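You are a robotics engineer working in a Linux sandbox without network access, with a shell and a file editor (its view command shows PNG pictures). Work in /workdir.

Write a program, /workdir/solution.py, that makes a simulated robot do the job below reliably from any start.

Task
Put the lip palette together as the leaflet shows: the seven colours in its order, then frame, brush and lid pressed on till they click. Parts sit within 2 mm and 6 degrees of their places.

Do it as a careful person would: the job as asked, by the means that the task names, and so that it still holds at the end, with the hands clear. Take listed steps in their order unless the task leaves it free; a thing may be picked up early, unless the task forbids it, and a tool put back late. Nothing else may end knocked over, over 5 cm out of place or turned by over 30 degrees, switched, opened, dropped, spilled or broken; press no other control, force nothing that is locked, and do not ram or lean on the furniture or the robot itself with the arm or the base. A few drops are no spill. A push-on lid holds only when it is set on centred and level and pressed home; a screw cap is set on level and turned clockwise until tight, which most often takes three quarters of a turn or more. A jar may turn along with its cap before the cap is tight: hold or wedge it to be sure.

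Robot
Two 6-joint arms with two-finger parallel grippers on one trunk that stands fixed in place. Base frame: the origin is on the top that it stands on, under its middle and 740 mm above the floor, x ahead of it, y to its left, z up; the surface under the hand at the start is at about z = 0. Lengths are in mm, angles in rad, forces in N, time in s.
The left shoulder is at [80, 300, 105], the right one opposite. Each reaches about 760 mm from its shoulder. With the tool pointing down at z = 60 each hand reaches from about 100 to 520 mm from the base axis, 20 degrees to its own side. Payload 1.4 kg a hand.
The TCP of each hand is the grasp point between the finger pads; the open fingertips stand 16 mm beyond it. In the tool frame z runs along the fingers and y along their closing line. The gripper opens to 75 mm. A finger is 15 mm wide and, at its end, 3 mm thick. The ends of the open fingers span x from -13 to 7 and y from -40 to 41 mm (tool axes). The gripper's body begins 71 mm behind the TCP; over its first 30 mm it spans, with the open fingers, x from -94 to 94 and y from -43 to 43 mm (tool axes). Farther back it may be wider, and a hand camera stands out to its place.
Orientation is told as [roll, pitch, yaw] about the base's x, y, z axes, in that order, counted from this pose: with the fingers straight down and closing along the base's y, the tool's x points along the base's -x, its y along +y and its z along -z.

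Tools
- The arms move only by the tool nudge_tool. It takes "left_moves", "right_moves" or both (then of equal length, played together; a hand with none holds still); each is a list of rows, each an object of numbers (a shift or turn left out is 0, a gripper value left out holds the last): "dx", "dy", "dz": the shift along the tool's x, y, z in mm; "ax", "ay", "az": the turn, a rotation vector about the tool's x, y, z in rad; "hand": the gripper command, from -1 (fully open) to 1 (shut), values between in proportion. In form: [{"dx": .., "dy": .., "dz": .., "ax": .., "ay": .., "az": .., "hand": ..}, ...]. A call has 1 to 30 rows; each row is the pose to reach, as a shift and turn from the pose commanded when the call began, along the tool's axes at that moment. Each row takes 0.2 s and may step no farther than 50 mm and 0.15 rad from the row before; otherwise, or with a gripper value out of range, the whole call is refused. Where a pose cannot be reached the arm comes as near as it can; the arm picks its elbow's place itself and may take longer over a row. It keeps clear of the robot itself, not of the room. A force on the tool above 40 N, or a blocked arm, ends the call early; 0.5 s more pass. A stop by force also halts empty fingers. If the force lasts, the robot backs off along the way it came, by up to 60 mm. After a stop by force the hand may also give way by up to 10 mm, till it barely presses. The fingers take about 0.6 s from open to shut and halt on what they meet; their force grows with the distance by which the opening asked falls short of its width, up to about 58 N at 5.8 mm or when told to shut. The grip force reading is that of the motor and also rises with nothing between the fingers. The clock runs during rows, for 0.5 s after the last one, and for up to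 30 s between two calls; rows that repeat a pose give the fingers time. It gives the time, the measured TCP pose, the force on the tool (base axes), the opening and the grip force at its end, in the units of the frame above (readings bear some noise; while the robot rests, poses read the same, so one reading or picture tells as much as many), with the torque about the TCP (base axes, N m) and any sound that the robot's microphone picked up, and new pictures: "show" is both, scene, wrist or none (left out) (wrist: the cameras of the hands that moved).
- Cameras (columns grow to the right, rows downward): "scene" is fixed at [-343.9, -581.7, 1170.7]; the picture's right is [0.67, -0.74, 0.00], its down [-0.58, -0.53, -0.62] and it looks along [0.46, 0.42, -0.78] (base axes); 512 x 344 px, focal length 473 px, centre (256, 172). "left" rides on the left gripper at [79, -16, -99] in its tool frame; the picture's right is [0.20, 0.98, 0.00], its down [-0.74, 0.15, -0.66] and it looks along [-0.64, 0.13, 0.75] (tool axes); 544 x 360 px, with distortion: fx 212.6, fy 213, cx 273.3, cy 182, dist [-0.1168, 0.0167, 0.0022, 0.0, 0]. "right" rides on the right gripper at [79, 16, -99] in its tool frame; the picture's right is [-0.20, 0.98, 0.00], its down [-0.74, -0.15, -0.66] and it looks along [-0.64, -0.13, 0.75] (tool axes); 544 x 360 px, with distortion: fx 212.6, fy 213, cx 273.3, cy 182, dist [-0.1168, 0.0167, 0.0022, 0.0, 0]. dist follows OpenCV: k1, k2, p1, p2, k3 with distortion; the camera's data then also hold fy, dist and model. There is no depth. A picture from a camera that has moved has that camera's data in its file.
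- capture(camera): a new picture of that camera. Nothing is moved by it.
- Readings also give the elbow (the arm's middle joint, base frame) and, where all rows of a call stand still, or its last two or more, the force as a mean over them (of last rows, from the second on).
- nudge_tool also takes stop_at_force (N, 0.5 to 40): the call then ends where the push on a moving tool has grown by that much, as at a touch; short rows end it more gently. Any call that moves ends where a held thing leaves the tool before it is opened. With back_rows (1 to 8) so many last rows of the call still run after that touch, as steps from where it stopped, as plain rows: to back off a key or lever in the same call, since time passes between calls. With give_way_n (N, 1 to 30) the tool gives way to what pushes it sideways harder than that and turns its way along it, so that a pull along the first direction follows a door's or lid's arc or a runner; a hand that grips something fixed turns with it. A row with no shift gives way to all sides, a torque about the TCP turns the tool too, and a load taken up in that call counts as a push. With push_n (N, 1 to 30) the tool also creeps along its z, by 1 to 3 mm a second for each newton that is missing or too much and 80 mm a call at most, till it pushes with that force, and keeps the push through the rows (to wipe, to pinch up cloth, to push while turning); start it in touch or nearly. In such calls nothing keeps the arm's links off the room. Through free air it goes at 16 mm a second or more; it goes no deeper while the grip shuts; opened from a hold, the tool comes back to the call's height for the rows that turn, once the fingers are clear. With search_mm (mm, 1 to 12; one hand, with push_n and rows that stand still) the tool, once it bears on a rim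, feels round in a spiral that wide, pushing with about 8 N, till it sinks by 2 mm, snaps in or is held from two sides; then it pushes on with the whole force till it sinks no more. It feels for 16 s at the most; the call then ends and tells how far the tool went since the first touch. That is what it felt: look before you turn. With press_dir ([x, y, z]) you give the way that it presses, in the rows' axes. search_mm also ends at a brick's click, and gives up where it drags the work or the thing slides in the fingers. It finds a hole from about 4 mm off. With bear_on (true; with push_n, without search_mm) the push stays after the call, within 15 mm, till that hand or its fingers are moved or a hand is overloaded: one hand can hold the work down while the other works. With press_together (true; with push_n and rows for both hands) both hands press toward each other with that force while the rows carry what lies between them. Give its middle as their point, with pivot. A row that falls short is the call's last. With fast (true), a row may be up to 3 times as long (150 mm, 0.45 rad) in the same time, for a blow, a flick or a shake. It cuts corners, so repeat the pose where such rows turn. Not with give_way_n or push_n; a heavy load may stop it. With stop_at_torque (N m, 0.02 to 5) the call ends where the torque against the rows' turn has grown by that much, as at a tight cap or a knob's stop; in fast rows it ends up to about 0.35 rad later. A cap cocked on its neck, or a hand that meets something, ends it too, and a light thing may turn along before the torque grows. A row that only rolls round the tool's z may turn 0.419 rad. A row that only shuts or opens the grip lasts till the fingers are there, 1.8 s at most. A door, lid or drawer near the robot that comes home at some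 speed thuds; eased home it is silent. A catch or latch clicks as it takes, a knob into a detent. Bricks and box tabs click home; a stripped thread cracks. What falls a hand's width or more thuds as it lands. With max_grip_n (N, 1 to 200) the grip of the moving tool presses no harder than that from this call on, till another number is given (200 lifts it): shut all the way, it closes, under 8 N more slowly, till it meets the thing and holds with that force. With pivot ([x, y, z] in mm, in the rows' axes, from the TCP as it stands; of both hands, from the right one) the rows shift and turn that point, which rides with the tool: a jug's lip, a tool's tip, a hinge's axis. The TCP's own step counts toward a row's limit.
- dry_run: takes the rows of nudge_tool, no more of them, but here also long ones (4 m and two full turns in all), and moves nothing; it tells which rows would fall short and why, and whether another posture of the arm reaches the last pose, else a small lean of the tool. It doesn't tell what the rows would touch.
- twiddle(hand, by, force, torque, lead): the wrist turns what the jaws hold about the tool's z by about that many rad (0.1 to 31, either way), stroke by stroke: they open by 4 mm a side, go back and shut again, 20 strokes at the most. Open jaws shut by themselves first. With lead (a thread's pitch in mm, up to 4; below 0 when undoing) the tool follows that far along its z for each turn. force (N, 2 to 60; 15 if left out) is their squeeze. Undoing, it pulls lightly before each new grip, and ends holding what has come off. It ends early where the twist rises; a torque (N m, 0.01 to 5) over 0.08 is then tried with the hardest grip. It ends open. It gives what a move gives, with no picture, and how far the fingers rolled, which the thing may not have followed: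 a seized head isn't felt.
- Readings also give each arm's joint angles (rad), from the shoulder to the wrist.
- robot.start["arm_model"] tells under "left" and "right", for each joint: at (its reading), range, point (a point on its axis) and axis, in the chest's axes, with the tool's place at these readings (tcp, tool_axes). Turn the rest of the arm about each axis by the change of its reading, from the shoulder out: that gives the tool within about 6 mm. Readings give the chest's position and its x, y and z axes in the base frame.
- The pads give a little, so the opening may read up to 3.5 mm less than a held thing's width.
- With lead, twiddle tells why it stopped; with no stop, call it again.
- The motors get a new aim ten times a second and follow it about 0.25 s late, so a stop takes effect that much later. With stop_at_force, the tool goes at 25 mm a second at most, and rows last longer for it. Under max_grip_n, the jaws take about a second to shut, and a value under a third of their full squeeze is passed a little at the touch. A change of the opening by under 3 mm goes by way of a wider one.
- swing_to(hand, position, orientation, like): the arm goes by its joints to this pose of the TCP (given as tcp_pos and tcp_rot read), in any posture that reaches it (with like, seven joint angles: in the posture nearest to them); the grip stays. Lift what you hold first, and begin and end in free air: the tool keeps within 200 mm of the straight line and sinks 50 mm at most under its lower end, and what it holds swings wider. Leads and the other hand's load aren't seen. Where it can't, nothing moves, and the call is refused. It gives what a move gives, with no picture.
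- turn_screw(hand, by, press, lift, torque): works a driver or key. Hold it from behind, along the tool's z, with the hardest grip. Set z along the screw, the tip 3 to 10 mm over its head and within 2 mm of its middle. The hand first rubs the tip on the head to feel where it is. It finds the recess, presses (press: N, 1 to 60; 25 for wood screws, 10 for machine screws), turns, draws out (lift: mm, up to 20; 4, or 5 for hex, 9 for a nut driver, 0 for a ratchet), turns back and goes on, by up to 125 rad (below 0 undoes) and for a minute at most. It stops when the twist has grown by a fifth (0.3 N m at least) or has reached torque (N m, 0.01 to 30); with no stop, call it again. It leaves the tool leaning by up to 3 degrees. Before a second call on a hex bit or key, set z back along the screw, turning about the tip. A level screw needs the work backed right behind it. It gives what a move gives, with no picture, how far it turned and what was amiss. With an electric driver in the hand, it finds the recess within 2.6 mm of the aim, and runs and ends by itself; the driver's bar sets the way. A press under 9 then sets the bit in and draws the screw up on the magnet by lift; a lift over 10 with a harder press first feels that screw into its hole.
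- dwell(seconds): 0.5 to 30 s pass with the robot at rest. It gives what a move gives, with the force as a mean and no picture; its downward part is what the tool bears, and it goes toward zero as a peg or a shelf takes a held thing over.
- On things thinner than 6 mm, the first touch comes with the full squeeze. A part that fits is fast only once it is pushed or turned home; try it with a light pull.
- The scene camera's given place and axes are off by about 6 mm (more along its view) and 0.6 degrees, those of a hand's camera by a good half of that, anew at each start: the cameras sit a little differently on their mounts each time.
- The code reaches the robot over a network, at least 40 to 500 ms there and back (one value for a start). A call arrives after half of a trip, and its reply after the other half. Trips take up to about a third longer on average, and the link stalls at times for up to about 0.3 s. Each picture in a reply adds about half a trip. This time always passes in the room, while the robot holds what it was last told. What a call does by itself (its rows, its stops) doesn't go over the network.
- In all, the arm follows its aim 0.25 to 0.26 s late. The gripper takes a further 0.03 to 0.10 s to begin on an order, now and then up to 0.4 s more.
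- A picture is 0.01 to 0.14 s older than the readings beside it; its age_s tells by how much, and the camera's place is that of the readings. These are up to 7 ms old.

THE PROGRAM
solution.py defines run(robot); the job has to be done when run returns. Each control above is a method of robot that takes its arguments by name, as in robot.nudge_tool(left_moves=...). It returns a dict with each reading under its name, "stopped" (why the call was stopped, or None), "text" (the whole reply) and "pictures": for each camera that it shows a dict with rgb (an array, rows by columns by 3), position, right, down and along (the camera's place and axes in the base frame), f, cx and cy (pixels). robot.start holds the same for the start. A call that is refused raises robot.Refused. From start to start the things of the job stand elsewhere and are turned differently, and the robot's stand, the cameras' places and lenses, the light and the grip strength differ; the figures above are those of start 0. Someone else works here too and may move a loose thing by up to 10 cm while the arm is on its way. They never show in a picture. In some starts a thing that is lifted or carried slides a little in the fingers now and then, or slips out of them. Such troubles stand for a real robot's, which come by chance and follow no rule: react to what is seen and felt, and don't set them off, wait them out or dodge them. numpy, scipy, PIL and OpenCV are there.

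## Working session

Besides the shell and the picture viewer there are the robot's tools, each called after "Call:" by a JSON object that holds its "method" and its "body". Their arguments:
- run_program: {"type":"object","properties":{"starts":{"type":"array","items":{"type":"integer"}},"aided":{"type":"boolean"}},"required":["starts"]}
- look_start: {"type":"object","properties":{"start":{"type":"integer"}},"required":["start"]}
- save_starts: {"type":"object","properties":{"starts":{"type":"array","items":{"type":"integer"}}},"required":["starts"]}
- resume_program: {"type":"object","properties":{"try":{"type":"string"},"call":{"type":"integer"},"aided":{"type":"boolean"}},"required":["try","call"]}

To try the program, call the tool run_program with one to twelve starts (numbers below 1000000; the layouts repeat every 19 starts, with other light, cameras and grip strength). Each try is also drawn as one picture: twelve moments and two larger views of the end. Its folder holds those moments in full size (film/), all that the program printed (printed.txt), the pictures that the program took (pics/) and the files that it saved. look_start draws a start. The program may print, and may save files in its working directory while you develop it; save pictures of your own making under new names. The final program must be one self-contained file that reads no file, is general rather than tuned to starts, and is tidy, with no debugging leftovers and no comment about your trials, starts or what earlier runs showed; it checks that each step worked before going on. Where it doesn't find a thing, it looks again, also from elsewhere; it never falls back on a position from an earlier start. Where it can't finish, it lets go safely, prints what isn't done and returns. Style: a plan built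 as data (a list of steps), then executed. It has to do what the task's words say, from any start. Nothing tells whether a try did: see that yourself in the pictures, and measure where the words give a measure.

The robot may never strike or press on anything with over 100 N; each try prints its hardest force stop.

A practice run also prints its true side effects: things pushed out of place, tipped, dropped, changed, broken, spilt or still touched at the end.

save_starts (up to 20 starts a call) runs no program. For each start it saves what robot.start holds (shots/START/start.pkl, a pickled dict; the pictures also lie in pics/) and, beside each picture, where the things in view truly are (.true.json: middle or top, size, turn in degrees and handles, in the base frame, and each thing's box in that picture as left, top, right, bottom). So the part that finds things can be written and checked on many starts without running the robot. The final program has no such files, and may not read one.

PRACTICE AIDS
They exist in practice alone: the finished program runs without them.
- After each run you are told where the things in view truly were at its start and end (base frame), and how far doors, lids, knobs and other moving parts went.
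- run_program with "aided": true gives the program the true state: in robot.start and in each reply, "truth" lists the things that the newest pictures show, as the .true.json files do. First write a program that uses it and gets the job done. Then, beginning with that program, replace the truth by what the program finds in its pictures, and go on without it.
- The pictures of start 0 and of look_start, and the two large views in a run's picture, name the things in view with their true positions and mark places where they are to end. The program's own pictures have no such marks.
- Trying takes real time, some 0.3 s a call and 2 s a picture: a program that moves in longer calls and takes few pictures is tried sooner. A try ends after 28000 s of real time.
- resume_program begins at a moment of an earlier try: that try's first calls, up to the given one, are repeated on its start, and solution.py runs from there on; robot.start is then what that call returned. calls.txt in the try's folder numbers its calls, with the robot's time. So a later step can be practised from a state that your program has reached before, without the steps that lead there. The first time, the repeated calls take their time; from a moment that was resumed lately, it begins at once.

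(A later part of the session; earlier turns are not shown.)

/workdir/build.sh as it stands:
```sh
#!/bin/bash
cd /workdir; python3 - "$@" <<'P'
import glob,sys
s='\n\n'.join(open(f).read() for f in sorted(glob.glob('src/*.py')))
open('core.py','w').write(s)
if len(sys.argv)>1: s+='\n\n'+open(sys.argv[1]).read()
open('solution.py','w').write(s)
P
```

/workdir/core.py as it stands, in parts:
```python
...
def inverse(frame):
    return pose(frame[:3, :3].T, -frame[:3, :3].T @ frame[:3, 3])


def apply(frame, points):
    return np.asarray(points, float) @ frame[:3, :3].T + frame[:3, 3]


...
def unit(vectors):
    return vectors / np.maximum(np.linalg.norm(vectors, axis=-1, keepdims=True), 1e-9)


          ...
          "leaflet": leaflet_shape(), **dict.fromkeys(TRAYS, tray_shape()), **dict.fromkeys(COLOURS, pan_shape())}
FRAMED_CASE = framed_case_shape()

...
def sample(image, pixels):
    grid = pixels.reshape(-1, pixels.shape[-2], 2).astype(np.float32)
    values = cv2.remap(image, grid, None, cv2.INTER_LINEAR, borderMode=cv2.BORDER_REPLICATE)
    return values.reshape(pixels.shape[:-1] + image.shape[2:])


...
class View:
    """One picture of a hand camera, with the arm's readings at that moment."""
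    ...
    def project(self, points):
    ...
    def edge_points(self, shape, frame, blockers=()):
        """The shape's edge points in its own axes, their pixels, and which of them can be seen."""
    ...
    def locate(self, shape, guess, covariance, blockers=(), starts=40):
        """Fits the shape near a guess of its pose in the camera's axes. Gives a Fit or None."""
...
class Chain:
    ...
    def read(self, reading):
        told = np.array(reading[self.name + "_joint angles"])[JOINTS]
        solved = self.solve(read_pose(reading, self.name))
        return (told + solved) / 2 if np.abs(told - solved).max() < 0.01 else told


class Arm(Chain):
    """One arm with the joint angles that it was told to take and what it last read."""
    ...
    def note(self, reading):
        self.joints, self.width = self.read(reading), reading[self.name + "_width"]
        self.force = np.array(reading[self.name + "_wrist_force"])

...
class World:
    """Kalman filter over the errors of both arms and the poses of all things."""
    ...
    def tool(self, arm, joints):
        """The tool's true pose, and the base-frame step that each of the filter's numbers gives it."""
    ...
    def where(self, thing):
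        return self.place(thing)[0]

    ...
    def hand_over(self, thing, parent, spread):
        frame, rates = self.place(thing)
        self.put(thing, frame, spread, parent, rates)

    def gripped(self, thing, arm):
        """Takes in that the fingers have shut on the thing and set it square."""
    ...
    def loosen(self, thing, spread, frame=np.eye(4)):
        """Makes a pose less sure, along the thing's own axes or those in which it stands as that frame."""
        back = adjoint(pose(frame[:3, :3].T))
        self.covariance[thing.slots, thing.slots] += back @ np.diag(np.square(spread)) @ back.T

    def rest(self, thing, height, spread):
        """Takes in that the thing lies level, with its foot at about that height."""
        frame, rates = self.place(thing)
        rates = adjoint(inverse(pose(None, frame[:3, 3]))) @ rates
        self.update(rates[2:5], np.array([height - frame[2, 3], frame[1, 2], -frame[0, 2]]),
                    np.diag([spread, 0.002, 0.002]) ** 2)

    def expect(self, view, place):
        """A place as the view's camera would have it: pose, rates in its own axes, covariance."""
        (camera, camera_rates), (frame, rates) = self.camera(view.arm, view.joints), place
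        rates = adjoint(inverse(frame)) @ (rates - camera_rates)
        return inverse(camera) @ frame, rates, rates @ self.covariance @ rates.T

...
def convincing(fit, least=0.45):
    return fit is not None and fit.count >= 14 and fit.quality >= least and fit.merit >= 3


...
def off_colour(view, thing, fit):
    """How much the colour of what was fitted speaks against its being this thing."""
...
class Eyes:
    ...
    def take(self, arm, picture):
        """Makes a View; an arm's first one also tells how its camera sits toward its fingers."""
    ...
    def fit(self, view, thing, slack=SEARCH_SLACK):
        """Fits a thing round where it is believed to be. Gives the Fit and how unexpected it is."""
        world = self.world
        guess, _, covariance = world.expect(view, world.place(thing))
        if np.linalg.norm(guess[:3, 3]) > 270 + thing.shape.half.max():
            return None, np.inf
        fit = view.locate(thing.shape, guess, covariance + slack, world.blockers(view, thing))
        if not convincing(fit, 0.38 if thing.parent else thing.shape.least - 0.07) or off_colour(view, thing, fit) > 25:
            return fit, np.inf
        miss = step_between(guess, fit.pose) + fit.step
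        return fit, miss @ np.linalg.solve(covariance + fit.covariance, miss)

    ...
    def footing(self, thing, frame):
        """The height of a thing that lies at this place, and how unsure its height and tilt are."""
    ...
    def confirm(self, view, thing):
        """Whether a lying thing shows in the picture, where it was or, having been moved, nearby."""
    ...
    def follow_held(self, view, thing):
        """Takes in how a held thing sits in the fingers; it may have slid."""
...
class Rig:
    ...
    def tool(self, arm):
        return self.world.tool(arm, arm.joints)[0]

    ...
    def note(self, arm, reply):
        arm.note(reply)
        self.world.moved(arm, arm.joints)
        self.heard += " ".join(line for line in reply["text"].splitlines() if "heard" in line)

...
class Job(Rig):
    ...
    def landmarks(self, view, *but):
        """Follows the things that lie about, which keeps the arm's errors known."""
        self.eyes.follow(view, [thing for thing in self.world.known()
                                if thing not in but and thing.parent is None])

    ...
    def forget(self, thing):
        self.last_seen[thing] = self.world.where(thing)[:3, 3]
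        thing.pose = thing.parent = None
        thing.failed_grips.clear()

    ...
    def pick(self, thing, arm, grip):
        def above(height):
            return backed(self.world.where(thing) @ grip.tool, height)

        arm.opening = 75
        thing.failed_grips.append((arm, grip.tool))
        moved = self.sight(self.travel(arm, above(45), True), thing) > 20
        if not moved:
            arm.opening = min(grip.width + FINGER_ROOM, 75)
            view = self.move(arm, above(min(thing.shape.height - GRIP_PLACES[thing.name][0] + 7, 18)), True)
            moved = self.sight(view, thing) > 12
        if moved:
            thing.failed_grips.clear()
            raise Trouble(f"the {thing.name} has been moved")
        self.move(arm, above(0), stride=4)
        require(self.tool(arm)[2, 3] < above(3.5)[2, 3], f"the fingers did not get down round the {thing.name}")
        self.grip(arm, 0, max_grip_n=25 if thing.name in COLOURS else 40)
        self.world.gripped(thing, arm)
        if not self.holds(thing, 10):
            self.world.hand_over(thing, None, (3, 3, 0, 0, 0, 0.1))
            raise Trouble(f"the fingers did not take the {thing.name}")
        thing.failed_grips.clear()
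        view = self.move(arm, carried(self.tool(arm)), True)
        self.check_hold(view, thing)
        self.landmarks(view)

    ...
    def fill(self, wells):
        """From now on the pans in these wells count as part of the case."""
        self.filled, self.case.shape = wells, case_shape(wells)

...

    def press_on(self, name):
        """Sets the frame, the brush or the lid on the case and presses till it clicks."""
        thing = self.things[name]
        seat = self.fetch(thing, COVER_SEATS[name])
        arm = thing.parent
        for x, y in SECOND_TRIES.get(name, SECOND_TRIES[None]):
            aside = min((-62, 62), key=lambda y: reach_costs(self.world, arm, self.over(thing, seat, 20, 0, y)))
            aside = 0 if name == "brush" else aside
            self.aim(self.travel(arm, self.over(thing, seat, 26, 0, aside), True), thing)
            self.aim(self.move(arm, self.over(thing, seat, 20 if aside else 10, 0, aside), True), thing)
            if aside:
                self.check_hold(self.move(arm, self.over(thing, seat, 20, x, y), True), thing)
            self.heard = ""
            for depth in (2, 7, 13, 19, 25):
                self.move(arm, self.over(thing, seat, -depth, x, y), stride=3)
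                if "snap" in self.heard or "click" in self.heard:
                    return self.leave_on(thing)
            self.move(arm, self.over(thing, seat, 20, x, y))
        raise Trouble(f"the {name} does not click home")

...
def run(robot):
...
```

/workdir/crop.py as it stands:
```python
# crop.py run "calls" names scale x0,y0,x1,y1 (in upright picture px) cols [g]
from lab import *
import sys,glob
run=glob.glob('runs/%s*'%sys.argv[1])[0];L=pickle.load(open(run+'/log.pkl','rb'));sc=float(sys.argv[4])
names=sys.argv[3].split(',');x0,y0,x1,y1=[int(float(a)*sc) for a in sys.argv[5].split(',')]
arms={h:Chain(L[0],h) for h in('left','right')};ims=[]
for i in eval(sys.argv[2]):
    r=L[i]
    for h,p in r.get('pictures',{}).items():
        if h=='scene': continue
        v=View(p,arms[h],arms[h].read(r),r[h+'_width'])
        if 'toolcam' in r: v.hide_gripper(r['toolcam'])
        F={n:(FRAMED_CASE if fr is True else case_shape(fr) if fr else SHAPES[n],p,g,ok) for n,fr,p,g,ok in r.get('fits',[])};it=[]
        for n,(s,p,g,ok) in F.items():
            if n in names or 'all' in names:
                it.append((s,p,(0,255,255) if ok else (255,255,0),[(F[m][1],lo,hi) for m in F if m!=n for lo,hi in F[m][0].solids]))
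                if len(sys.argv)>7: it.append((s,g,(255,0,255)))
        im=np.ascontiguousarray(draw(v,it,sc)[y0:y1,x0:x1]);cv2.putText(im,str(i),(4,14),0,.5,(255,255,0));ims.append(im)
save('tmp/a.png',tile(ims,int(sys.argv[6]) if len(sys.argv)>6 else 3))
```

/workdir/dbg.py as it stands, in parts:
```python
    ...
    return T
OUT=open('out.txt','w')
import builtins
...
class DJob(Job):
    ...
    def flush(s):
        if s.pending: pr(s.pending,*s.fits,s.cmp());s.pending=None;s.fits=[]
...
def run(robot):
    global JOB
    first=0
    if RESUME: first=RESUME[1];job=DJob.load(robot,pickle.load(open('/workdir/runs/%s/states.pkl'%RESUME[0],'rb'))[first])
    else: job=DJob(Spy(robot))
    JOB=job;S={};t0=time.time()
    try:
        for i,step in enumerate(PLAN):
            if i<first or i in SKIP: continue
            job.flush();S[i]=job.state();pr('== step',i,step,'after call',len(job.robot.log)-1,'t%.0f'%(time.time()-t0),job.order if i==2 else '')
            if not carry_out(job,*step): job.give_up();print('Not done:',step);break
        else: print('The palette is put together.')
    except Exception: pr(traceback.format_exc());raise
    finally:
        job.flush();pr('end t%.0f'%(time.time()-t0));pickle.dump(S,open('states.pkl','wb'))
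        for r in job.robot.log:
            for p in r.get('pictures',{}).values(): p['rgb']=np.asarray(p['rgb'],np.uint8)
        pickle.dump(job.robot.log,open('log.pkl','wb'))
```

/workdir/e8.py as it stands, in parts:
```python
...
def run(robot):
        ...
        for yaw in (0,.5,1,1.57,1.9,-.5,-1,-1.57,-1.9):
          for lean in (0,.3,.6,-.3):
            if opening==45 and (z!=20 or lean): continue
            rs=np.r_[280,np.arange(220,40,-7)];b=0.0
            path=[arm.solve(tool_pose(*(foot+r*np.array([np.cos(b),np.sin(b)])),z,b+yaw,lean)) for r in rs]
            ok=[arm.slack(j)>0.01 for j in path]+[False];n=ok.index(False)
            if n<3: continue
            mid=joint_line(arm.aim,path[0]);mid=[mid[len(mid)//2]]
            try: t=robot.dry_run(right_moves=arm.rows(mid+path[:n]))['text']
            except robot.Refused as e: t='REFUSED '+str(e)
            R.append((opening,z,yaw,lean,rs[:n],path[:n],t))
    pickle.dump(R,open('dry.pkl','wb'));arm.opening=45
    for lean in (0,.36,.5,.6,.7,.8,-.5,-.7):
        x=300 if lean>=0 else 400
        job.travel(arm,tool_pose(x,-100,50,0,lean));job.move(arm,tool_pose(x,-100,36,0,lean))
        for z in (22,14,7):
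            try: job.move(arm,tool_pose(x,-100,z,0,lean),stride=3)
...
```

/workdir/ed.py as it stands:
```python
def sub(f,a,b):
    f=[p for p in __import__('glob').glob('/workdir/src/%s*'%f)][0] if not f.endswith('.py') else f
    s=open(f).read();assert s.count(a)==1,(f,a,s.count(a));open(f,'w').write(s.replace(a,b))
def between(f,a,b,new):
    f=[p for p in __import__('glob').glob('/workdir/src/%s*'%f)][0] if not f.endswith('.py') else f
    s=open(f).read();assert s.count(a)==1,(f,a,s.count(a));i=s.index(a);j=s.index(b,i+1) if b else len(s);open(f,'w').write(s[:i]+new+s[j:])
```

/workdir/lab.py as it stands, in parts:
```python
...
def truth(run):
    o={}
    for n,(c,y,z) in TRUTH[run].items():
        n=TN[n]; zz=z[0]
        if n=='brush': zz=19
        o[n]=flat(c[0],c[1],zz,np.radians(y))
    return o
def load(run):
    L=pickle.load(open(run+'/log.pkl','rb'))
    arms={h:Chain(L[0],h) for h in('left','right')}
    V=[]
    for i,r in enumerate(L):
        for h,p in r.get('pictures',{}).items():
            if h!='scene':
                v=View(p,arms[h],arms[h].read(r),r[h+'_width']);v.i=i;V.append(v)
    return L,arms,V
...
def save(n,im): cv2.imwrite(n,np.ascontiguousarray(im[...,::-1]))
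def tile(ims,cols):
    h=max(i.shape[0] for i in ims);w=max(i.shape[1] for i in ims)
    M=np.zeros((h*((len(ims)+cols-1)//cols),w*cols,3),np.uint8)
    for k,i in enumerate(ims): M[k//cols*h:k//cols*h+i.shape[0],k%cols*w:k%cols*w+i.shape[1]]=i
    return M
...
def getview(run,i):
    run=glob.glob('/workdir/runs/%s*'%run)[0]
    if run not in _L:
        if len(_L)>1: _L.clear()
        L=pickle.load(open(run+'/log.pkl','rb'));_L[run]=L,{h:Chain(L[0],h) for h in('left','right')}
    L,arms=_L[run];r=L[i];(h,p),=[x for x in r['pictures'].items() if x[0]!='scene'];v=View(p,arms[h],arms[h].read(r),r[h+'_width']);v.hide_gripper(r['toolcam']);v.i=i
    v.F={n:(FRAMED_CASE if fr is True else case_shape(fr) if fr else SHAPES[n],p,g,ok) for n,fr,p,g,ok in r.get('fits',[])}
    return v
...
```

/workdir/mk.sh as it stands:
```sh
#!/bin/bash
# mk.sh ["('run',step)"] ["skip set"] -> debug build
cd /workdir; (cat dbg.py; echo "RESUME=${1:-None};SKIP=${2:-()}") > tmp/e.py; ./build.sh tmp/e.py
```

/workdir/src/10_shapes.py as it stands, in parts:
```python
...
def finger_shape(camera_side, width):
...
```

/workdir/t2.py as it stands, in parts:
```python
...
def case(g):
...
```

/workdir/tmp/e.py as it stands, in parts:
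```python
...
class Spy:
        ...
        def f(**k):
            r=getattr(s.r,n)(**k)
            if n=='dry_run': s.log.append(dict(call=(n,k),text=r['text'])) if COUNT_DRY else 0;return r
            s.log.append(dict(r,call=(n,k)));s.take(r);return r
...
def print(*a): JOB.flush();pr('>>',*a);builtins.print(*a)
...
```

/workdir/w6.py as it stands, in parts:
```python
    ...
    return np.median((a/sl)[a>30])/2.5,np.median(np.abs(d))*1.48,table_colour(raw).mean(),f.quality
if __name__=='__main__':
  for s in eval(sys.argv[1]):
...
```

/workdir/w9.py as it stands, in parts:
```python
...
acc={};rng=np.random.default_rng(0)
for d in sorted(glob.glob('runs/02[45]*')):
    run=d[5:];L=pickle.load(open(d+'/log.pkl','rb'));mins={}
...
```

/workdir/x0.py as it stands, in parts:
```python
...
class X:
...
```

```bash
cd /workdir && awk '/== step 5 /,/== step 6 /' runs/025_start33/out.txt | cut -c1-250 | head -50
```

```text
== step 5 ('lay', 3) after call 59 t542 
   PICK pink right lean 0.12 w 30.0
60 r nu [358.6 -48.3  64.4] Fz-2 w75  | T [380 -59   0] -61 t0 inC [ 35.8 -85.9] dC [ 0.9  0.3 -0.3] 0.1
61 r nuP [383.3 -65.3  66.4] Fz1 w75  cas:0.48/172 !fra:0.41/22 pin:0.75/40 | T [380 -59   0] -61 t0 inC [ 35.8 -85.9] dC [ 0.8  0.3 -0.2] 0.0
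62 r nuP [382.3 -61.5  36.7] Fz-0 w45  cas:0.47/128 pin:0.76/40 | T [380 -59   0] -61 t0 inC [ 35.8 -85.9] dC [ 0.8  0.4 -0.2] 0.0
63 r nu [381.4 -60.2  21.3] Fz-0 w45  | T [380 -59   0] -61 t0 inC [ 35.8 -85.9] dC [ 0.8  0.4 -0.2] 0.0
64 r nu [380.5 -60.8  21.2] Fz-0 w29  | T [379 -59   0] -61 t0 inC [ 34.9 -86.1] dC [ 0.6 -0.5 -0.2] -0.1
65 r nuP [380.5 -62.7  45.3] Fz-0 w29  pin:0.78/25 cas:0.47/115 !fra:0.39/16 | T [379 -61  24] -61 t0 inC [ 35.4 -88.1] dC [ 0.3 -0.4 -0.2] -0.2
66 r nu [358.6  -9.2  56.7] Fz-0 w29  | T [360  -9  34] -152 t4 inC [  4.3 -42.2] dC [-1.9 -1.2  1.5] 0.2
67 r nuP [369.3  38.3  51.9] Fz1 w29  !pin:0.42/24 !fra:0.43/60 cas:0.50/132/m12 | T [369  39  30] 166 t0 inC [1.5 6.5] dC [-2.5 -0.3  0.5] -0.2
68 r nuP [367.2  38.7  35. ] Fz0 w29  !pin:0.43/23 !fra:0.43/36 cas:0.51/131 | T [371  37  14] 166 t0 inC [3.9 5.1] dC [-2.9  0.4  0.8] -0.5
69 r nu [368.3  37.9  29.8] Fz2 w29  OVER4.5 | T [372  37   9] 166 t1 inC [4.9 5.3] dC [-3.2  0.3  0.5] 0.0
70 r nu [367.9  38.3  29.6] Fz3 w29  OVER4.3 | T [372  37   9] 166 t1 inC [4.9 5.3] dC [-3.7  0.7  0.3] 0.1
71 r nuP [367.3  38.2  33.9] Fz0 w29  !pin:0.38/24 ~pin:0.61/19/m34 SLID[ 0.1  0.   5.9 -0.   0.   0. ] !fra:0.42/33 cas:0.49/136 | T [370  37  12] 166 t1 inC [2.9 4.8] dC [-2.6  0.2  6.9] 0.1
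72 r nu [366.5  39.8  29.3] Fz2 w29  OVER9.9 | T [371  39   9] 166 t1 inC [3.4 7. ] dC [-4.   0.2  5.9] 0.2
73 r nu [367.6  38.8  29. ] Fz5 w29  OVER9.6 | T [371  39   9] 167 t1 inC [3.4 7. ] dC [-2.6 -0.4  5.6] -0.8
74 r nuP [368.7  37.7  29.9] Fz-2 w29  pin:0.59/19 !fra:0.39/25 cas:0.49/134 | T [372  37   9] 166 t0 inC [4.9 5.3] dC [-3.   0.2  7.5] 0.1
75 r nu [368.6  38.1  30.2] Fz4 w29  OVER11.2 | T [372  37   9] 166 t0 inC [4.9 5.3] dC [-3.1  0.7  7.2] 0.2
76 r nu [368.6  38.4  29.6] Fz8 w29  OVER10.6 | T [372  38   9] 166 t1 inC [4.6 6.3] dC [-2.8  0.1  6.6] 0.2
77 r nuP [364.4  40.5  29.2] Fz0 w29  ~pin:0.68/18/m30 SLID[ 0.1  0.   5.3 -0.   0.   0. ] !fra:0.42/29 cas:0.49/127 | T [368  39   7] 166 t1 inC [0.5 6.3] dC [-2.5 -0.  12.9] 0.2
78 r nu [365.5  39.1  26.2] Fz4 w29  OVER12.4 | T [368  39   5] 166 t1 inC [0.5 6.3] dC [-1.9 -0.1 12.4] 0.1
79 r nu [365.8  38.8  26.4] Fz7 w29  OVER12.6 | T [368  39   5] 167 t1 inC [0.5 6.3] dC [-1.5 -0.2 12.6] -0.8
80 r nuP [365.6  39.8  27.1] Fz4 w29  pin:0.77/18 !fra:0.43/25 cas:0.49/125 | T [368  39   5] 167 t1 inC [-0.5  6.1] dC [-1.2  0.5 13.5] -0.6
81 r nu [365.   39.5  25.3] Fz4 w29  OVER12.2 | T [368  39   5] 166 t0 inC [-0.5  6.1] dC [-1.5  0.4 12.2] 0.2
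82 r nu [365.4  39.1  25.6] Fz6 w29  OVER12.6 | T [368  39   5] 166 t0 inC [-0.5  6.1] dC [-1.   0.2 12.5] 0.2
83 r nuP [365.4  38.2  26.2] Fz2 w29  pin:0.76/18 !fra:0.42/22 cas:0.46/135 | T [368  39   5] 166 t0 inC [-0.5  6.1] dC [ 0.1 -0.4 13.4] 0.1
84 r nu [366.1  38.7  26.4] Fz5 w29  OVER13.5 | T [368  39   5] 166 t1 inC [-0.5  6.1] dC [-0.2  0.1 13.5] 0.0
85 r nu [366.1  38.7  26.3] Fz7 w29  OVER13.5 | T [368  39   5] 167 t1 inC [-0.5  6.1] dC [-0.1  0.1 13.5] -0.6
   SETDOWN [300. 120.   5.]
86 r nuP [297.9 119.3  35.5] Fz-1 w29  !cas:0.31/129 !red:0.41/40 !pin:0.36/18 ~pin:0.65/25/m171 SLID[ -0.3  -0.1 -12.8  -0.1  -0.2  -0. ] | T [299 120  14] -179 t1 inC [-87.  68.] dC [-0.3 -1.  -0.1] -0.5
87 r nu [298.3 120.3  29.5] Fz3 w29  | T [300 121   9] -180 t0 inC [-86.3  69.2] dC [-0.2 -0.5 -3.9] 0.3
88 r nu [297.5 120.1  28.9] Fz-0 w42  | T [300 122   5] -180 t13 inC [-86.5  70.1] dC [ 0.  -1.5  0.1] 0.3
   ADOPT pink v 89 q0.70 n40 m15 [300.1 120.4   5.1] -> [301.9 119.8   5.2] 0.0 [300.0, 122.0, 15.0] -180.0
89 r nuP [297.8 120.6  57.5] Fz-1 w42  cas:0.41/126 !red:0.43/40 pin:0.50/41 | T [300 122   5] -180 t13 inC [-86.5  70.1] dC [ 1.9 -1.6  0.3] 0.5
>> lay: the pink pan does not go into its well
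90 l nu [208.6 588.9 130.1] Fz1 w56  | T [300 122   5] -180 t13 inC [-86.5  70.1] dC [ 1.9 -1.6  0.3] 0.5
91 r nu [297.4 121.1  57.2] Fz-1 w56  | T [300 122   5] -180 t13 inC [-86.5  70.1] dC [ 1.9 -1.6  0.3] 0.5
92 r nu [295.5 119.8  87.7] Fz2 w56  | T [300 122   5] -180 t13 inC [-86.5  70.1] dC [ 1.9 -1.6  0.3] 0.5
   PICK pink left lean 0.00 w 30.0
93 r nu [ 356.3 -507.2  126.7] Fz-3 w56  | T [300 122   5] -180 t13 inC [-86.5  70.1] dC [ 1.9 -1.6  0.3] 0.5
94 r nu [ 209.7 -589.9  130.8] Fz-1 w56  | T [300 122   5] -180 t13 inC [-86.5  70.1] dC [ 1.9 -1.6  0.3] 0.5
95 l nu [303.  133.1  70.3] Fz1 w75  | T [365 195   5] -174 t0 d [-63.1 -75.2   0.2] -5.8
   ADOPT pink v 96 q0.67 n16 m3 [301.9 119.8   5.2] -> [362.2 188.9   5. ] 98.0 [365.0, 195.0, 12.0] -174.0
96 l nuP [301.9 131.   70.7] Fz0 w75  cas:0.67/135 !pin:0.01/47/c146 | T [365 195   5] -174 t0 d [-2.8 -6.1 -0. ] -88.2
>> lay: the pink has been moved
97 r nu [ 209.9 -590.2  130.8] Fz-0 w70  | T [365 195   5] -174 t0 d [-2.8 -6.1 -0. ] -88.2
   PICK pink left lean 0.00 w 30.0
98 l nu [361.7 186.9  72. ] Fz-0 w75  | T [365 195   5] -174 t0 d [-2.8 -6.1 -0. ] -88.2
   ADOPT pink v 99 q0.82 n45 m23 [362.2 188.9   5. ] -> [365.6 194.2   5. ] 6.0 [365.0, 195.0, 12.0] -174.0
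99 l nuP [361.8 187.9  71.1] Fz-0 w75  cas:0.58/157 !lea:0.21/16 pin:0.47/47 | T [365 195   5] -174 t0 d [ 0.6 -0.8  0. ] -0.1
```

```bash
cd /workdir && awk '/== step 6 /,/== step 7 /' runs/025_start34/out.txt | cut -c1-250 | tail -16;  awk '/== step 4 /,/== step 5 /' runs/025_start28/out.txt | cut -c1-250 | tail -14
```

```text
   ALLOWS left [207.6 278.3  26.6] lean 0.36 (8,) True
   PICK red left lean 0.36 w 30.0
90 l nu [219.8 269.5  70. ] Fz0 w75  | T [202 282   5] -34 t0 d [ 0.5 -0.1 -0. ] -1.1
91 l nuP [220.4 269.3  71.6] Fz0 w75  cas:0.47/51 red:0.82/38 | T [202 282   5] -34 t0 d [ 1.3 -0.1  0. ] -0.8
92 l nuP [212.6 275.3  42. ] Fz-0 w45  cas:0.47/83 red:0.78/38 | T [202 282   5] -34 t0 d [ 1.5 -0.   0. ] -0.7
93 l nu [209.2 278.3  26.9] Fz1 w45  | T [202 282   5] -34 t0 d [ 1.5 -0.   0. ] -0.7
94 l nu [209.2 278.6  26.9] Fz-0 w30  | T [202 282   5] -35 t0 d [1.7 0.4 0. ] 0.2
95 l nuP [214.3 275.2  52.9] Fz-1 w30  red:0.60/27 cas:0.47/106 | T [207 279  31] -34 t0 d [ 2.4 -0.2 -0. ] -0.7
96 l nu [263.4  85.2  50.8] Fz-1 w30  | T [257  84  29] 15 t0 inC [28.2  4.9] dC [ 0.6  0.2 -0.1] -0.2
97 l nuP [263.5  85.1  50.8] Fz0 w30  red:0.62/29/m11 SLID[ 0.6  0.1 -5.7 -0.1  0.1  0.2] cas:0.60/136 | T [257  84  29] 15 t0 inC [28.2  4.9] dC [ 0.3 -0.1 -6.8] 0.1
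98 l nuP [265.9  85.7  41.3] Fz-0 w30  red:0.76/29 cas:0.59/139 | T [258  83  20] 14 t0 inC [27.5  6.1] dC [-0.3 -0.1 -6.8] 0.9
99 l nu [266.2  86.2  29.8] Fz-1 w30  OVER-3.2 | T [258  84   9] 15 t0 inC [27.3  5.1] dC [-0.8  0.2 -7.2] 0.1
100 l nu [265.1  85.4  26.3] Fz-0 w30  OVER-6.7 | T [258  84   5] 15 t0 inC [27.3  5.1]
101 l nu [265.4  85.8  26.2] Fz0 w42  | T [258  84   5] 15 t0 inC [27.3  5.1]
102 l nuP [265.   86.3  54.1] Fz0 w42  cas:0.59/206 | T [258  84   5] 15 t0 inC [27.3  5.1]
== step 7 ('lay', 5) after call 102 t681 
52 l nuP [386.  180.7  71. ] Fz2 w75  cas:0.51/114 ora:0.84/47 | T [385 188   5] -63 t0 d [-1.2 -0.2 -0.1] 0.2
53 l nuP [386.6 183.4  41.4] Fz1 w48  cas:0.49/83 !lea:0.28/17 ora:0.83/47 | T [385 188   5] -63 t0 d [-1.1 -0.2 -0.1] 0.1
54 l nu [383.9 185.   25.8] Fz-1 w45  | T [385 188   5] -63 t0 d [-1.1 -0.2 -0.1] 0.1
55 l nu [384.5 185.5  26.2] Fz1 w29  | T [384 188   5] -63 t0 d [-0.4 -0.4 -0.1] 0.2
56 l nuP [385.1 184.   50.8] Fz-0 w29  ora:0.79/33 cas:0.49/92 !lea:0.29/17 | T [385 186  30] -63 t0 d [-1.  -0.1 -0.6] 0.1
   ALLOWS left [155.5  21.4  26.7] lean 0.12 (0,) True
58 l nu [155.7  23.6  49.1] Fz-0 w29  | T [153  24  29] -20 t1 inC [-28.    6.8] dC [ 0.5  1.3 -1.7] 0.0
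59 l nuP [154.8  23.3  50.1] Fz0 w29  ora:0.44/33 cas:0.60/158 | T [154  24  30] -20 t0 inC [-27.1   7.2] dC [ 0.2  0.5 -1.6] 0.5
60 l nuP [155.1  21.5  35.3] Fz1 w29  ora:0.50/31/m9 SLID[ 0.1 -0.8  3.   0.1  0.1 -0. ] cas:0.55/156 | T [153  23  15] -21 t0 inC [-27.7   5.9] dC [-0.1  0.8  2. ] 0.9
61 l nu [155.2  20.7  27.1] Fz4 w29  OVER3.6 | T [153  23   7] -20 t0 inC [-27.7   5.9] dC [1.1 0.1 1.6] 0.1
62 l nu [155.1  21.3  25.1] Fz5 w29  OVER1.5 | T [154  23   6] -20 t1 inC [-26.7   6.2]
63 l nu [154.9  18.   25.7] Fz5 w42  | T [154  23   5] -20 t0 inC [-26.7   6.2]
64 l nuP [154.7  18.3  54. ] Fz0 w42  cas:0.54/205 | T [154  23   5] -20 t0 inC [-26.7   6.2]
== step 5 ('lay', 3) after call 64 t550 
```

```bash
cd /workdir && python3 crop.py 025_start33 "[62,65,67,68,71,77]" pink,case 5 215,130,335,250 3 g
```

```text
(no output)
```

View /workdir/tmp/a.png

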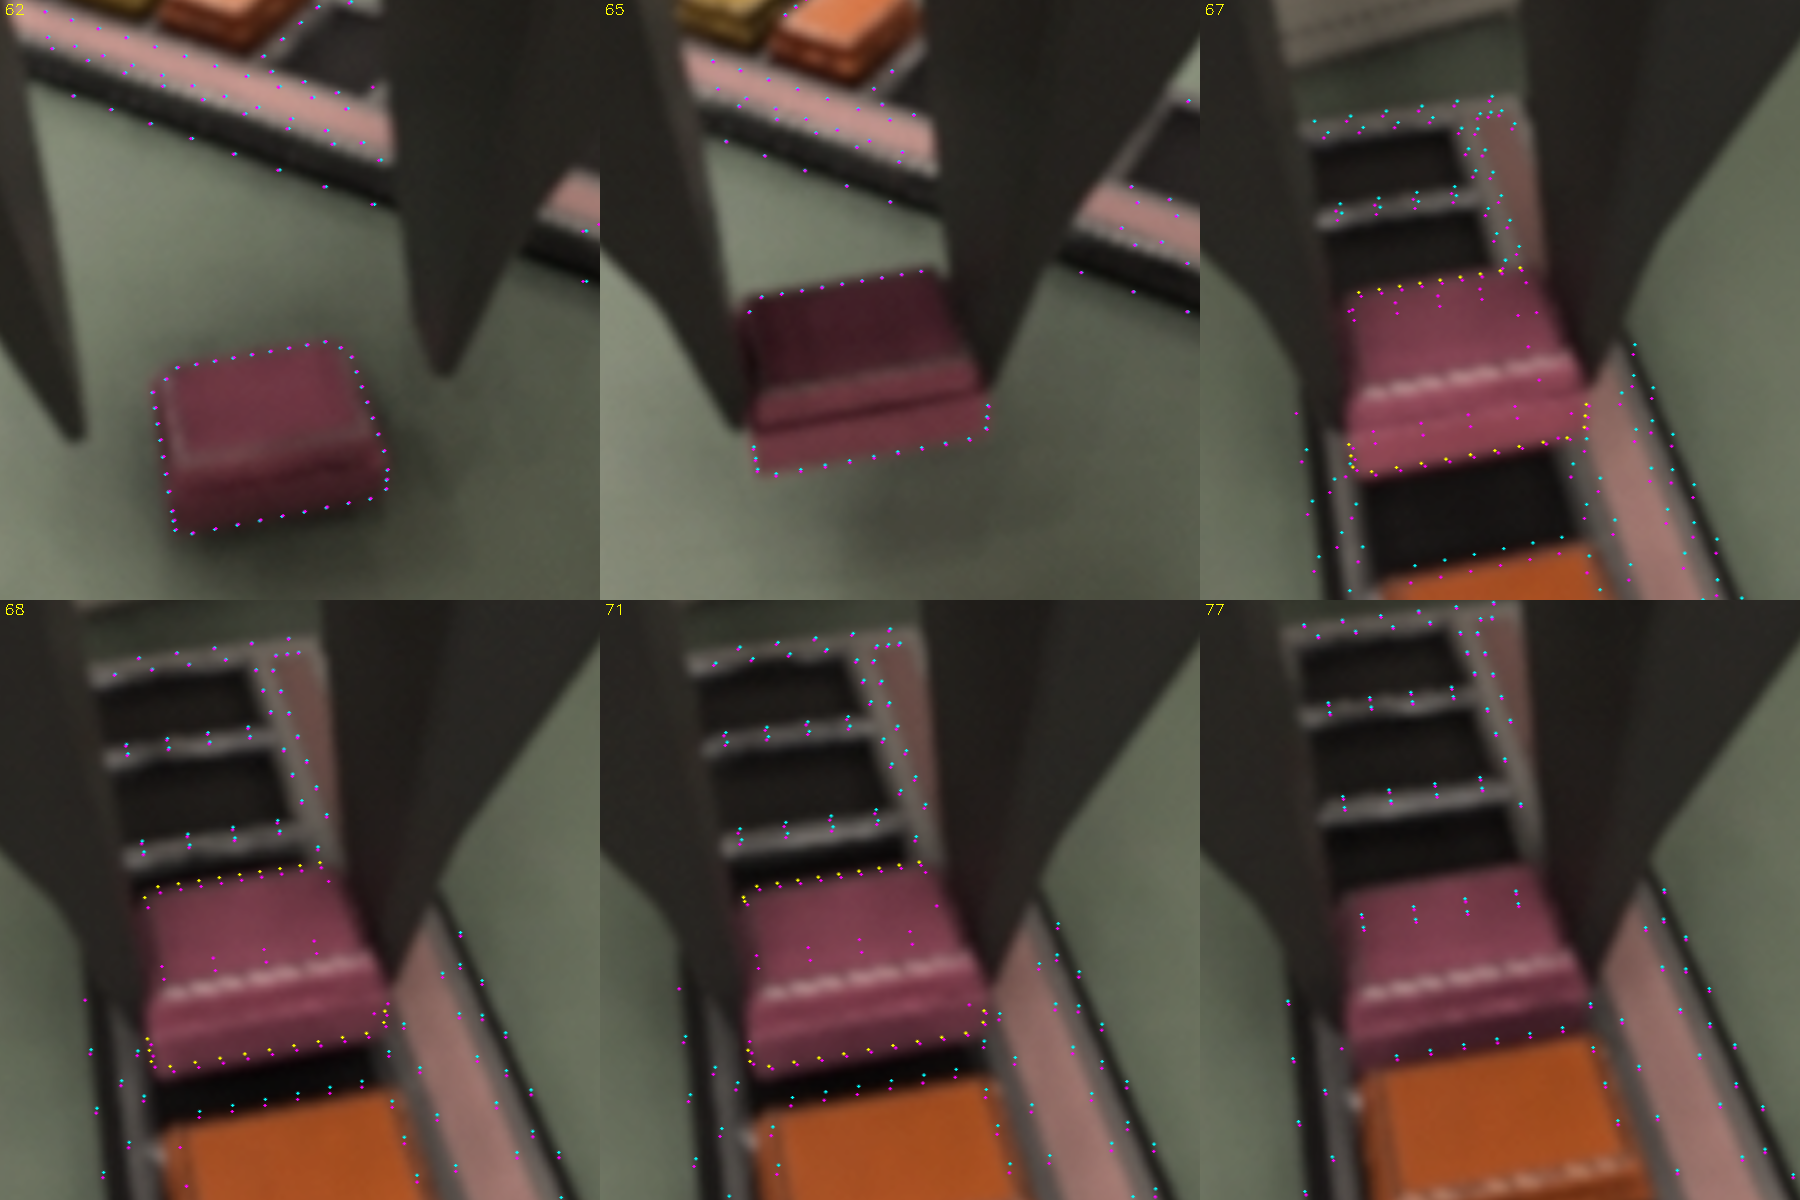

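```bash
cd /workdir && cat > w10.py <<'E'
from lab import *
import re
from scipy.special import erf
from scipy.optimize import curve_fit
def profiles(v,shape,frame):
    pts,pix,seen=v.edge_points(shape,frame);al=unit(v.project(apply(frame,pts+.05*shape.along))-pix);ac=al[:,::-1]*(-1,1)
    st=np.arange(-6,6.1,.5);line=pix[seen,None]+ac[seen,None]*st[:,None]
    return st,sum(sample(v.rgb,line+al[seen,None]*k) for k in(-1.5,-.5,.5,1.5)).mean(-1)/4
for d in sorted(glob.glob('runs/02[45]*')):
    L=pickle.load(open(d+'/log.pkl','rb'));st=L[0];arms=[Arm(st,h) for h in('left','right')];W=World(arms);o=[]
    T=open(d+'/out.txt').read()
    for a in arms:
        v=View(st['pictures'][a.name],a,a.joints,a.width);g,_,c=W.expect(v,W.tool(a,a.joints));S=finger_shape(a.camera_side,a.width);f=v.locate(S,g,c)
        x,P=profiles(v,S,f.pose);res=[]
        for gam in(1,2.2):
            sg=[];er=[]
            for p in P:
                if abs(p[0]-p[-1])<35: continue
                try: q,_=curve_fit(lambda x,a,b,m,s:np.abs(a+b*(1+erf((x-m)/s/2**.5))/2)**(1/gam),x,p,[p[0]**gam,p[-1]**gam-p[0]**gam,0,1])
                except: continue
                sg.append(abs(q[3]));er.append(np.std(np.abs(q[0]+q[1]*(1+erf((x-q[2])/q[3]/2**.5))/2)**(1/gam)-p))
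            res+=[np.median(sg),np.median(er)]
        g=v.rgb.mean(-1);noise=np.median(np.abs(g-cv2.blur(g,(3,3))))*1.48
        dc=np.array([[float(z) for z in m.split()] for m in re.findall(r'\n\d+ %s nuP .* w(?:28|29|30) .*inC \[.*\] dC \[([^\]]*)\][^\n]*\n\d+ [^\n]*OVER'%a.name[0],T)]).reshape(-1,3)
        o.append('%s q%.2f s%.2f/%.2f lin %.2f/%.2f n%.1f dx %s'%(a.name[0],f.quality,*res,noise,dc[:8,0]))
    print(d[14:],' | '.join(o))
E
python3 w10.py 2>&1 | grep -v Warn
```

```text
  try: q,_=curve_fit(lambda x,a,b,m,s:np.abs(a+b*(1+erf((x-m)/s/2**.5))/2)**(1/gam),x,p,[p[0]**gam,p[-1]**gam-p[0]**gam,0,1])
20 l q0.83 s0.68/0.87 lin 0.65/0.86 n0.6 dx [ 0.  -1.4 -0.5 -0.3 -0.2  0.3] | r q0.85 s0.64/1.29 lin 0.62/1.31 n1.0 dx [1.6]
23 l q0.88 s0.67/0.91 lin 0.63/0.88 n0.7 dx [ 0.5  0.1 -0.7 -1.5 -1.4 -1.3 -1.3 -1.1] | r q0.85 s0.62/0.69 lin 0.60/0.67 n0.7 dx []
24 l q0.88 s0.51/1.27 lin 0.49/1.22 n0.7 dx [-0.3 -0.2  1.  -0.   0.1  0.2 -0.3] | r q0.84 s0.91/0.70 lin 0.87/0.60 n0.8 dx []
25 l q0.88 s0.66/0.84 lin 0.62/0.82 n0.7 dx [1.5 1.5 1.3] | r q0.86 s0.59/0.85 lin 0.57/0.85 n0.7 dx [ 1.3 -0.8  0.   1.2]
31 l q0.87 s0.71/0.71 lin 0.68/0.72 n0.7 dx [-0.4  0.9  0.6  0.7] | r q0.82 s0.81/0.90 lin 0.78/0.82 n0.9 dx [-0.4  0.   1.1]
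35 l q0.80 s0.89/0.71 lin 0.85/0.66 n0.7 dx [ 1.1  0.3  0.3 -0.7 -1.2 -0.6 -0.8] | r q0.82 s0.66/0.64 lin 0.64/0.66 n0.7 dx []
26 l q0.85 s0.78/0.63 lin 0.75/0.59 n0.6 dx [] | r q0.88 s0.52/1.01 lin 0.50/1.04 n0.8 dx [ 0.5  0.9  0.9 -0.3  0.1  0.7  0.8]
27 l q0.84 s0.67/0.85 lin 0.66/0.78 n0.5 dx [ 0.4  0.6 -0.8  0.6 -0.7] | r q0.84 s0.76/0.89 lin 0.74/0.78 n0.8 dx [-0.  -0.2]
28 l q0.83 s0.86/0.59 lin 0.82/0.53 n0.7 dx [-0.  -0.1 -1.  -0.3 -1.5 -0.1] | r q0.82 s0.62/0.92 lin 0.60/0.93 n1.0 dx [0.4]
29 l q0.86 s0.76/0.76 lin 0.72/0.72 n0.7 dx [ 0.4 -0.8 -0.9  0.1 -0.6  0.8 -1.4] | r q0.85 s0.49/1.12 lin 0.47/1.11 n0.8 dx []
30 l q0.87 s0.65/0.77 lin 0.63/0.76 n0.7 dx [ 0.1 -0.4 -0.2  0.7] | r q0.82 s0.84/0.60 lin 0.81/0.54 n0.8 dx [0.8 0.6 0.6]
32 l q0.82 s0.69/0.82 lin 0.66/0.85 n0.6 dx [-0.8 -0.2  0.3 -1.  -0.5 -1.1] | r q0.85 s0.67/0.80 lin 0.64/0.80 n0.7 dx [-1.]
33 l q0.88 s0.49/1.32 lin 0.47/1.28 n0.7 dx [ 0.1  0.4  0.3 -0.3  0.7 -1.1] | r q0.78 s1.08/0.52 lin 1.04/0.43 n0.7 dx [-0.7 -2.9 -2.6 -3.  -2.5 -1.2  0.1]
34 l q0.84 s0.90/0.60 lin 0.86/0.53 n0.7 dx [-0.2 -0.  -0.5 -0.3 -0.2 -0.4] | r q0.84 s0.81/0.70 lin 0.77/0.64 n0.7 dx [-0.4]
36 l q0.84 s0.96/0.51 lin 0.92/0.46 n0.6 dx [-0.5  0.2  0.1 -0.9 -0.3  0.2 -1. ] | r q0.80 s0.95/0.44 lin 0.91/0.40 n0.7 dx []
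37 l q0.84 s0.75/0.70 lin 0.72/0.70 n0.7 dx [-0.4  0.5 -0.1 -0.8 -1.2] | r q0.85 s0.80/0.69 lin 0.76/0.67 n0.7 dx [-0.2 -0.5]
54 l q0.86 s0.50/1.41 lin 0.48/1.43 n0.9 dx [ 0.1  1.2  0.7 -0.9 -0.8  0.1 -0.1] | r q0.77 s0.97/0.45 lin 0.94/0.41 n0.8 dx []
```

```bash
cd /workdir && head -12 lab.py && cat > rp.py <<'E'
# estimator-only replay of logged aided runs: rp.py tag runprefix... ; patches in tmp/patch_<tag>.py
import os;os.environ['OMP_NUM_THREADS']=os.environ['OPENBLAS_NUM_THREADS']='1'
import sys,glob,pickle,io,re
from multiprocessing import Pool
tag=sys.argv[1]
def one(d):
    G={};os.chdir('/workdir/tmp');src=open('/workdir/core.py').read()
    if os.path.exists('patch_%s.py'%tag): src+='\n'+open('patch_%s.py'%tag).read()
    exec(src+'\n'+open('/workdir/dbg.py').read().replace("open('out.txt','w')","open('rp_%s_%s.txt','w')"%(tag,d.split('/')[-1])),G);G['cv2'].setNumThreads(1)
    np=G['np'];inverse=G['inverse'];L=pickle.load(open(d+'/log.pkl','rb'));S=pickle.load(open(d+'/states.pkl','rb'));ks=sorted(k for k in S if k>=2)
    class R: start=L[0];Refused=KeyError
    st=S[ks[0]];R.start={**L[0]};job=G['DJob'].load(R,st);G['JOB']=job;W=job.world;sp=job.robot;E=[]
    for a in job.arms:
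        a.joints=W.joints[a]
        if hasattr(a,'blur') or 'blur_of' in G:
            j=G['Job'](R);b=[x for x in j.arms if x.name==a.name][0];j.eyes.take(b,L[0]['pictures'][a.name]);a.blur=getattr(b,'blur',0)
    for r in L[:st['n']]: sp.take(r)
    for k in ks:
        step=G['PLAN'][k]
        if step[0] not in('lay','press_on'): continue
        t=job.things[job.order[step[1]] if step[0]=='lay' else step[1]];job.focus=t.name;job.flush();G['pr']('== step',k,step);done=False;last=None
        for i in range(S[k]['n']+1,S[k+1]['n']+1 if k+1 in S else len(L)):
            r=L[i];sp.log=L[:i]+[dict(r,fits=[])];job.flush()
            if 'time' not in r: continue
            n,kw=r['call'];a=job.arms[int(kw.get('hand')=='right' or 'right_moves' in kw)];sp.take(r);job.note(a,r);rows=kw.get(a.name+'_moves')
            if 'max_grip_n' in kw and t.pose is not None and a.width>3: W.gripped(t,a)
            elif t.parent is a and rows and(rows[-1]['hand']<1 or a.width<3):
                if abs(inverse(W.where(job.case))@W.where(t))[1,3]<25 and abs(inverse(W.where(job.case))@W.where(t))[0,3]<100:
                    job.forget(t);done=True
                    if step[0]=='lay': job.fill(job.filled|{step[1]})
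                    else: job.case.shape=G['FRAMED_CASE'];W.loosen(job.case,(1.5,1.5,0,0,0,.01))
                else: W.hand_over(t,None,(1.5,1.5,3,.1,.1,.04));W.rest(t,job.eyes.footing(t,W.where(t))[0] if t.name!='brush' else W.where(t)[2,3],.5)
            if r.get('pictures'):
                v=job.eyes.take(a,r['pictures'][a.name]);near=np.linalg.norm((inverse(W.where(job.case))@job.tool(a))[:2,3]/(1.2,.9))<100
                if t.parent is a: job.eyes.follow_held(v,t)
                elif t.pose is not None:
                    job.landmarks(v,t)
                    if not job.eyes.confirm(v,t): job.fits.append('LOST');E.append(('lost',t.name,i))
                if t.parent is a and near or done:
                    job.landmarks(v,job.case)
                    if not job.eyes.confirm(v,job.case): job.fits.append('LOST');E.append(('lost','case',i))
                else: job.landmarks(v)
                T=G['tposes'](sp.truth.values())
                if t.parent is a and near and t.name in sp.fresh:
                    c=inverse(T['case'])@T[t.name];e=inverse(W.where(job.case))@W.where(t);last=(t.name,i,*(e[:3,3]-c[:3,3]),np.degrees(G['wrap'](G['yaw_of'](e)-G['yaw_of'](c),np.pi)))
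            elif last and t.parent is a: E.append(last);last=None
    job.flush();return d.split('/')[-1],E
if __name__=='__main__':
    import numpy as np;np.set_printoptions(precision=2,suppress=True)
    D=[d for p in sys.argv[2:] for d in sorted(glob.glob('/workdir/runs/%s*'%p))];A=Pool(2,maxtasksperchild=1).map(one,D,1);pickle.dump(A,open('/workdir/tmp/rp_%s.pkl'%tag,'wb'))
    for kind in('pan','frame','brush','lid'):
        rows=[(run[9:],e) for run,E in A for e in E if e[0]==kind or kind=='pan' and e[0] not in('frame','brush','lid','lost')]
        seen=set();rows=[(r,e) for r,e in rows if(r,e[0]) not in seen and not seen.add((r,e[0]))]
        if rows: X=np.array([e[2:] for _,e in rows]);print(kind,len(X),'mean',X.mean(0),'rms',np.sqrt((X**2).mean(0)),'bad',['%s@%d%s'%(r,e[1],np.round(e[2:5],1)) for r,e in rows if max(abs(e[2]),abs(e[3]))>1.65 or abs(e[4])>2.6])
    print('lost',[(run[9:],*e[1:]) for run,E in A for e in E if e[0]=='lost'])
E
python3 - <<'E'
from ed import *
sub('55','''        if not convincing(fit, 0.38 if thing.parent else thing.shape.least - 0.07) or off_colour(view, thing, fit) > 25:''','''        if not convincing(fit, 0.35) or off_colour(view, thing, fit) > 25:''')
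E
./mk.sh; time python3 rp.py base 024 025
```

```text
from core import *
import pickle,time
np.set_printoptions(precision=3,suppress=True,linewidth=200)
TN={'palette case':'case','palette frame':'frame','lip brush':'brush','clear palette lid':'lid','cover tray':'first tray','refill tray':'second tray','palette leaflet':'leaflet',**{c+' colour pan':c for c in COLOURS}}
TRUTH=pickle.load(open('/workdir/tmp/truth.pkl','rb'))
def truth(run):
    o={}
    for n,(c,y,z) in TRUTH[run].items():
        n=TN[n]; zz=z[0]
        if n=='brush': zz=19
        o[n]=flat(c[0],c[1],zz,np.radians(y))
    return o
Still running in the background as job /tmp/bash_jobs.1000/f94a662e0077 (pid 6171).
```

```bash
cd /workdir; cat > w11.py <<'E'
from lab import *
def blur_of(light):
    slopes=[np.hypot(*np.gradient(cv2.GaussianBlur(light,(0,0),s) if s else light)) for s in (0,1.5)]
    crest=(slopes[1]>=0.9*cv2.dilate(slopes[1],np.ones((3,3))))&(slopes[1]>0.15*cv2.GaussianBlur(light,(0,0),2))&(slopes[1]>0.002)
    top=cv2.dilate(slopes[0],np.ones((3,3)))/cv2.dilate(slopes[1],np.ones((3,3)))
    R=np.percentile(top[crest],[25,50]);return 1.5/np.sqrt(R**2-1)
for d in ['025_start33','025_start54','025_start34','024_start24','025_start30']:
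    L=pickle.load(open('runs/'+d+'/log.pkl','rb'))
    for h in('left','right'):
        b=np.array([blur_of((np.asarray(r['pictures'][h]['rgb'],np.float32)/255).mean(-1)**2.2) for r in L if h in r.get('pictures',{})][:25])
        print(d,h,b.mean(0),b.std(0),b[0])
E
python3 w11.py
```

```text
025_start33 left [0.794 0.664] [0.048 0.029] [0.739 0.612]
025_start33 right [1.314 1.139] [0.051 0.015] [1.259 1.119]
025_start54 left [0.756 0.632] [0.02  0.012] [0.779 0.633]
025_start54 right [1.145 1.018] [0.032 0.015] [1.124 1.04 ]
025_start34 left [1.124 0.975] [0.039 0.011] [1.064 0.964]
025_start34 right [1.046 0.9  ] [0.043 0.017] [0.964 0.882]
024_start24 left [0.763 0.647] [0.02  0.019] [0.739 0.617]
024_start24 right [1.089 0.96 ] [0.047 0.019] [1.107 0.974]
025_start30 left [0.873 0.766] [0.024 0.019] [0.814 0.707]
025_start30 right [1.041 0.919] [0.033 0.023] [0.985 0.905]
```

```bash
cat /tmp/bash_jobs.1000/f94a662e0077/stdout | tail -6; cat /tmp/bash_jobs.1000/f94a662e0077/stderr | tail
```

```text
    return o
pan 119 mean [-0.09 -0.16 -0.87  0.05] rms [0.75 0.54 1.17 0.44] bad ['33@68[-2.6  0.5  0.5]', '36@87[ 0.1  0.7 -3.6]']
frame 14 mean [-0.1  -0.13  1.43  0.19] rms [0.57 0.82 1.71 0.51] bad ['30@134[ 0.1 -1.6  3.3]', '33@157[-0.  -1.3  3.2]']
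brush 13 mean [-0.06 -0.14  2.7  -0.47] rms [0.86 0.37 2.77 0.71] bad ['20@154[-1.8 -0.   2. ]', '25@204[ 0.5 -0.4  3.4]', '31@171[-0.5 -0.   3.3]', '26@169[ 0.3 -0.4  3. ]', '30@146[-0.8 -0.3  2.9]', '32@141[0.6 0.3 3.2]', '36@169[-0.8  0.1  3.2]', '37@135[1.  0.3 3.4]', '54@210[ 1.  -0.2  2.8]']
lid 13 mean [ 0.21 -0.07 -0.05 -0.13] rms [0.4  0.58 1.4  0.42] bad ['23@164[ 0.  -0.1  4.5]']
lost [('20', 'case', 143), ('20', 'case', 166), ('23', 'case', 135), ('23', 'case', 164), ('23', 'case', 188), ('24', 'case', 124), ('24', 'case', 148), ('25', 'case', 184), ('25', 'case', 193), ('31', 'case', 158), ('31', 'case', 185), ('26', 'case', 156), ('29', 'case', 127), ('30', 'case', 134), ('30', 'case', 160), ('32', 'case', 129), ('33', 'case', 157), ('34', 'case', 143), ('34', 'case', 170), ('36', 'case', 151), ('36', 'case', 183), ('37', 'case', 122), ('54', 'case', 184)]

real	9m57.823s
user	18m3.446s
sys	0m7.218s
```

```bash
cd /workdir && cat > tmp/sharp.py <<'E'
def blur_of(light):
    """How wide the edges in a picture are, told by how much further blurring flattens them."""
    soft = cv2.GaussianBlur(light, (0, 0), 1.5)
    slopes = np.hypot(*np.gradient(soft))
    steepest, flattened = (cv2.dilate(values, np.ones((3, 3))) for values in (np.hypot(*np.gradient(light)), slopes))
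    crests = slopes > np.maximum(0.9 * flattened, 0.15 * soft + 0.001)
    return 1.5 / np.sqrt(max(np.median(steepest[crests] / flattened[crests]) ** 2 - 1, 1)) if crests.any() else 0
def sharpened(rgb,n=15,target=.68):
    """Takes out the blur that a lens has beyond that of a good one (Richardson-Lucy)."""
    sharp = light = (rgb / 255 + 0.02) ** 2.2
    excess = np.sqrt(max(blur_of(light.mean(-1)) ** 2 - target ** 2, 0.01))
    for _ in range(n):
        sharp = sharp * cv2.GaussianBlur(light / cv2.GaussianBlur(sharp, (0, 0), excess), (0, 0), excess)
    return (sharp ** (1 / 2.2) - 0.02).clip(0, 1) * 255
E
cat > w12.py <<'E'
from lab import *
exec(open('tmp/sharp.py').read())
L=pickle.load(open('runs/025_start33/log.pkl','rb'));ims=[]
for i in (68,165):
  rgb=np.asarray(L[i]['pictures']['right']['rgb'],np.float32)
  for n in(0,8,25):
    t=time.time();s=sharpened(rgb,n);print(n,blur_of((s/255+.02).mean(-1)**2.2),time.time()-t,s.dtype)
    ims.append(cv2.resize(s[::-1,::-1][120:240,215:335],None,fx=5,fy=5,interpolation=cv2.INTER_CUBIC).clip(0,255).astype(np.uint8))
save('tmp/a.png',tile(ims,3))
E
python3 w12.py
```

```text
0 1.157021 0.039519309997558594 float32
8 0.87600064 0.06689071655273438 float32
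25 0.8034405 0.14663338661193848 float32
0 1.1276579 0.029715776443481445 float32
8 0.85773456 0.06803488731384277 float32
25 0.79054517 0.20048165321350098 float32
```

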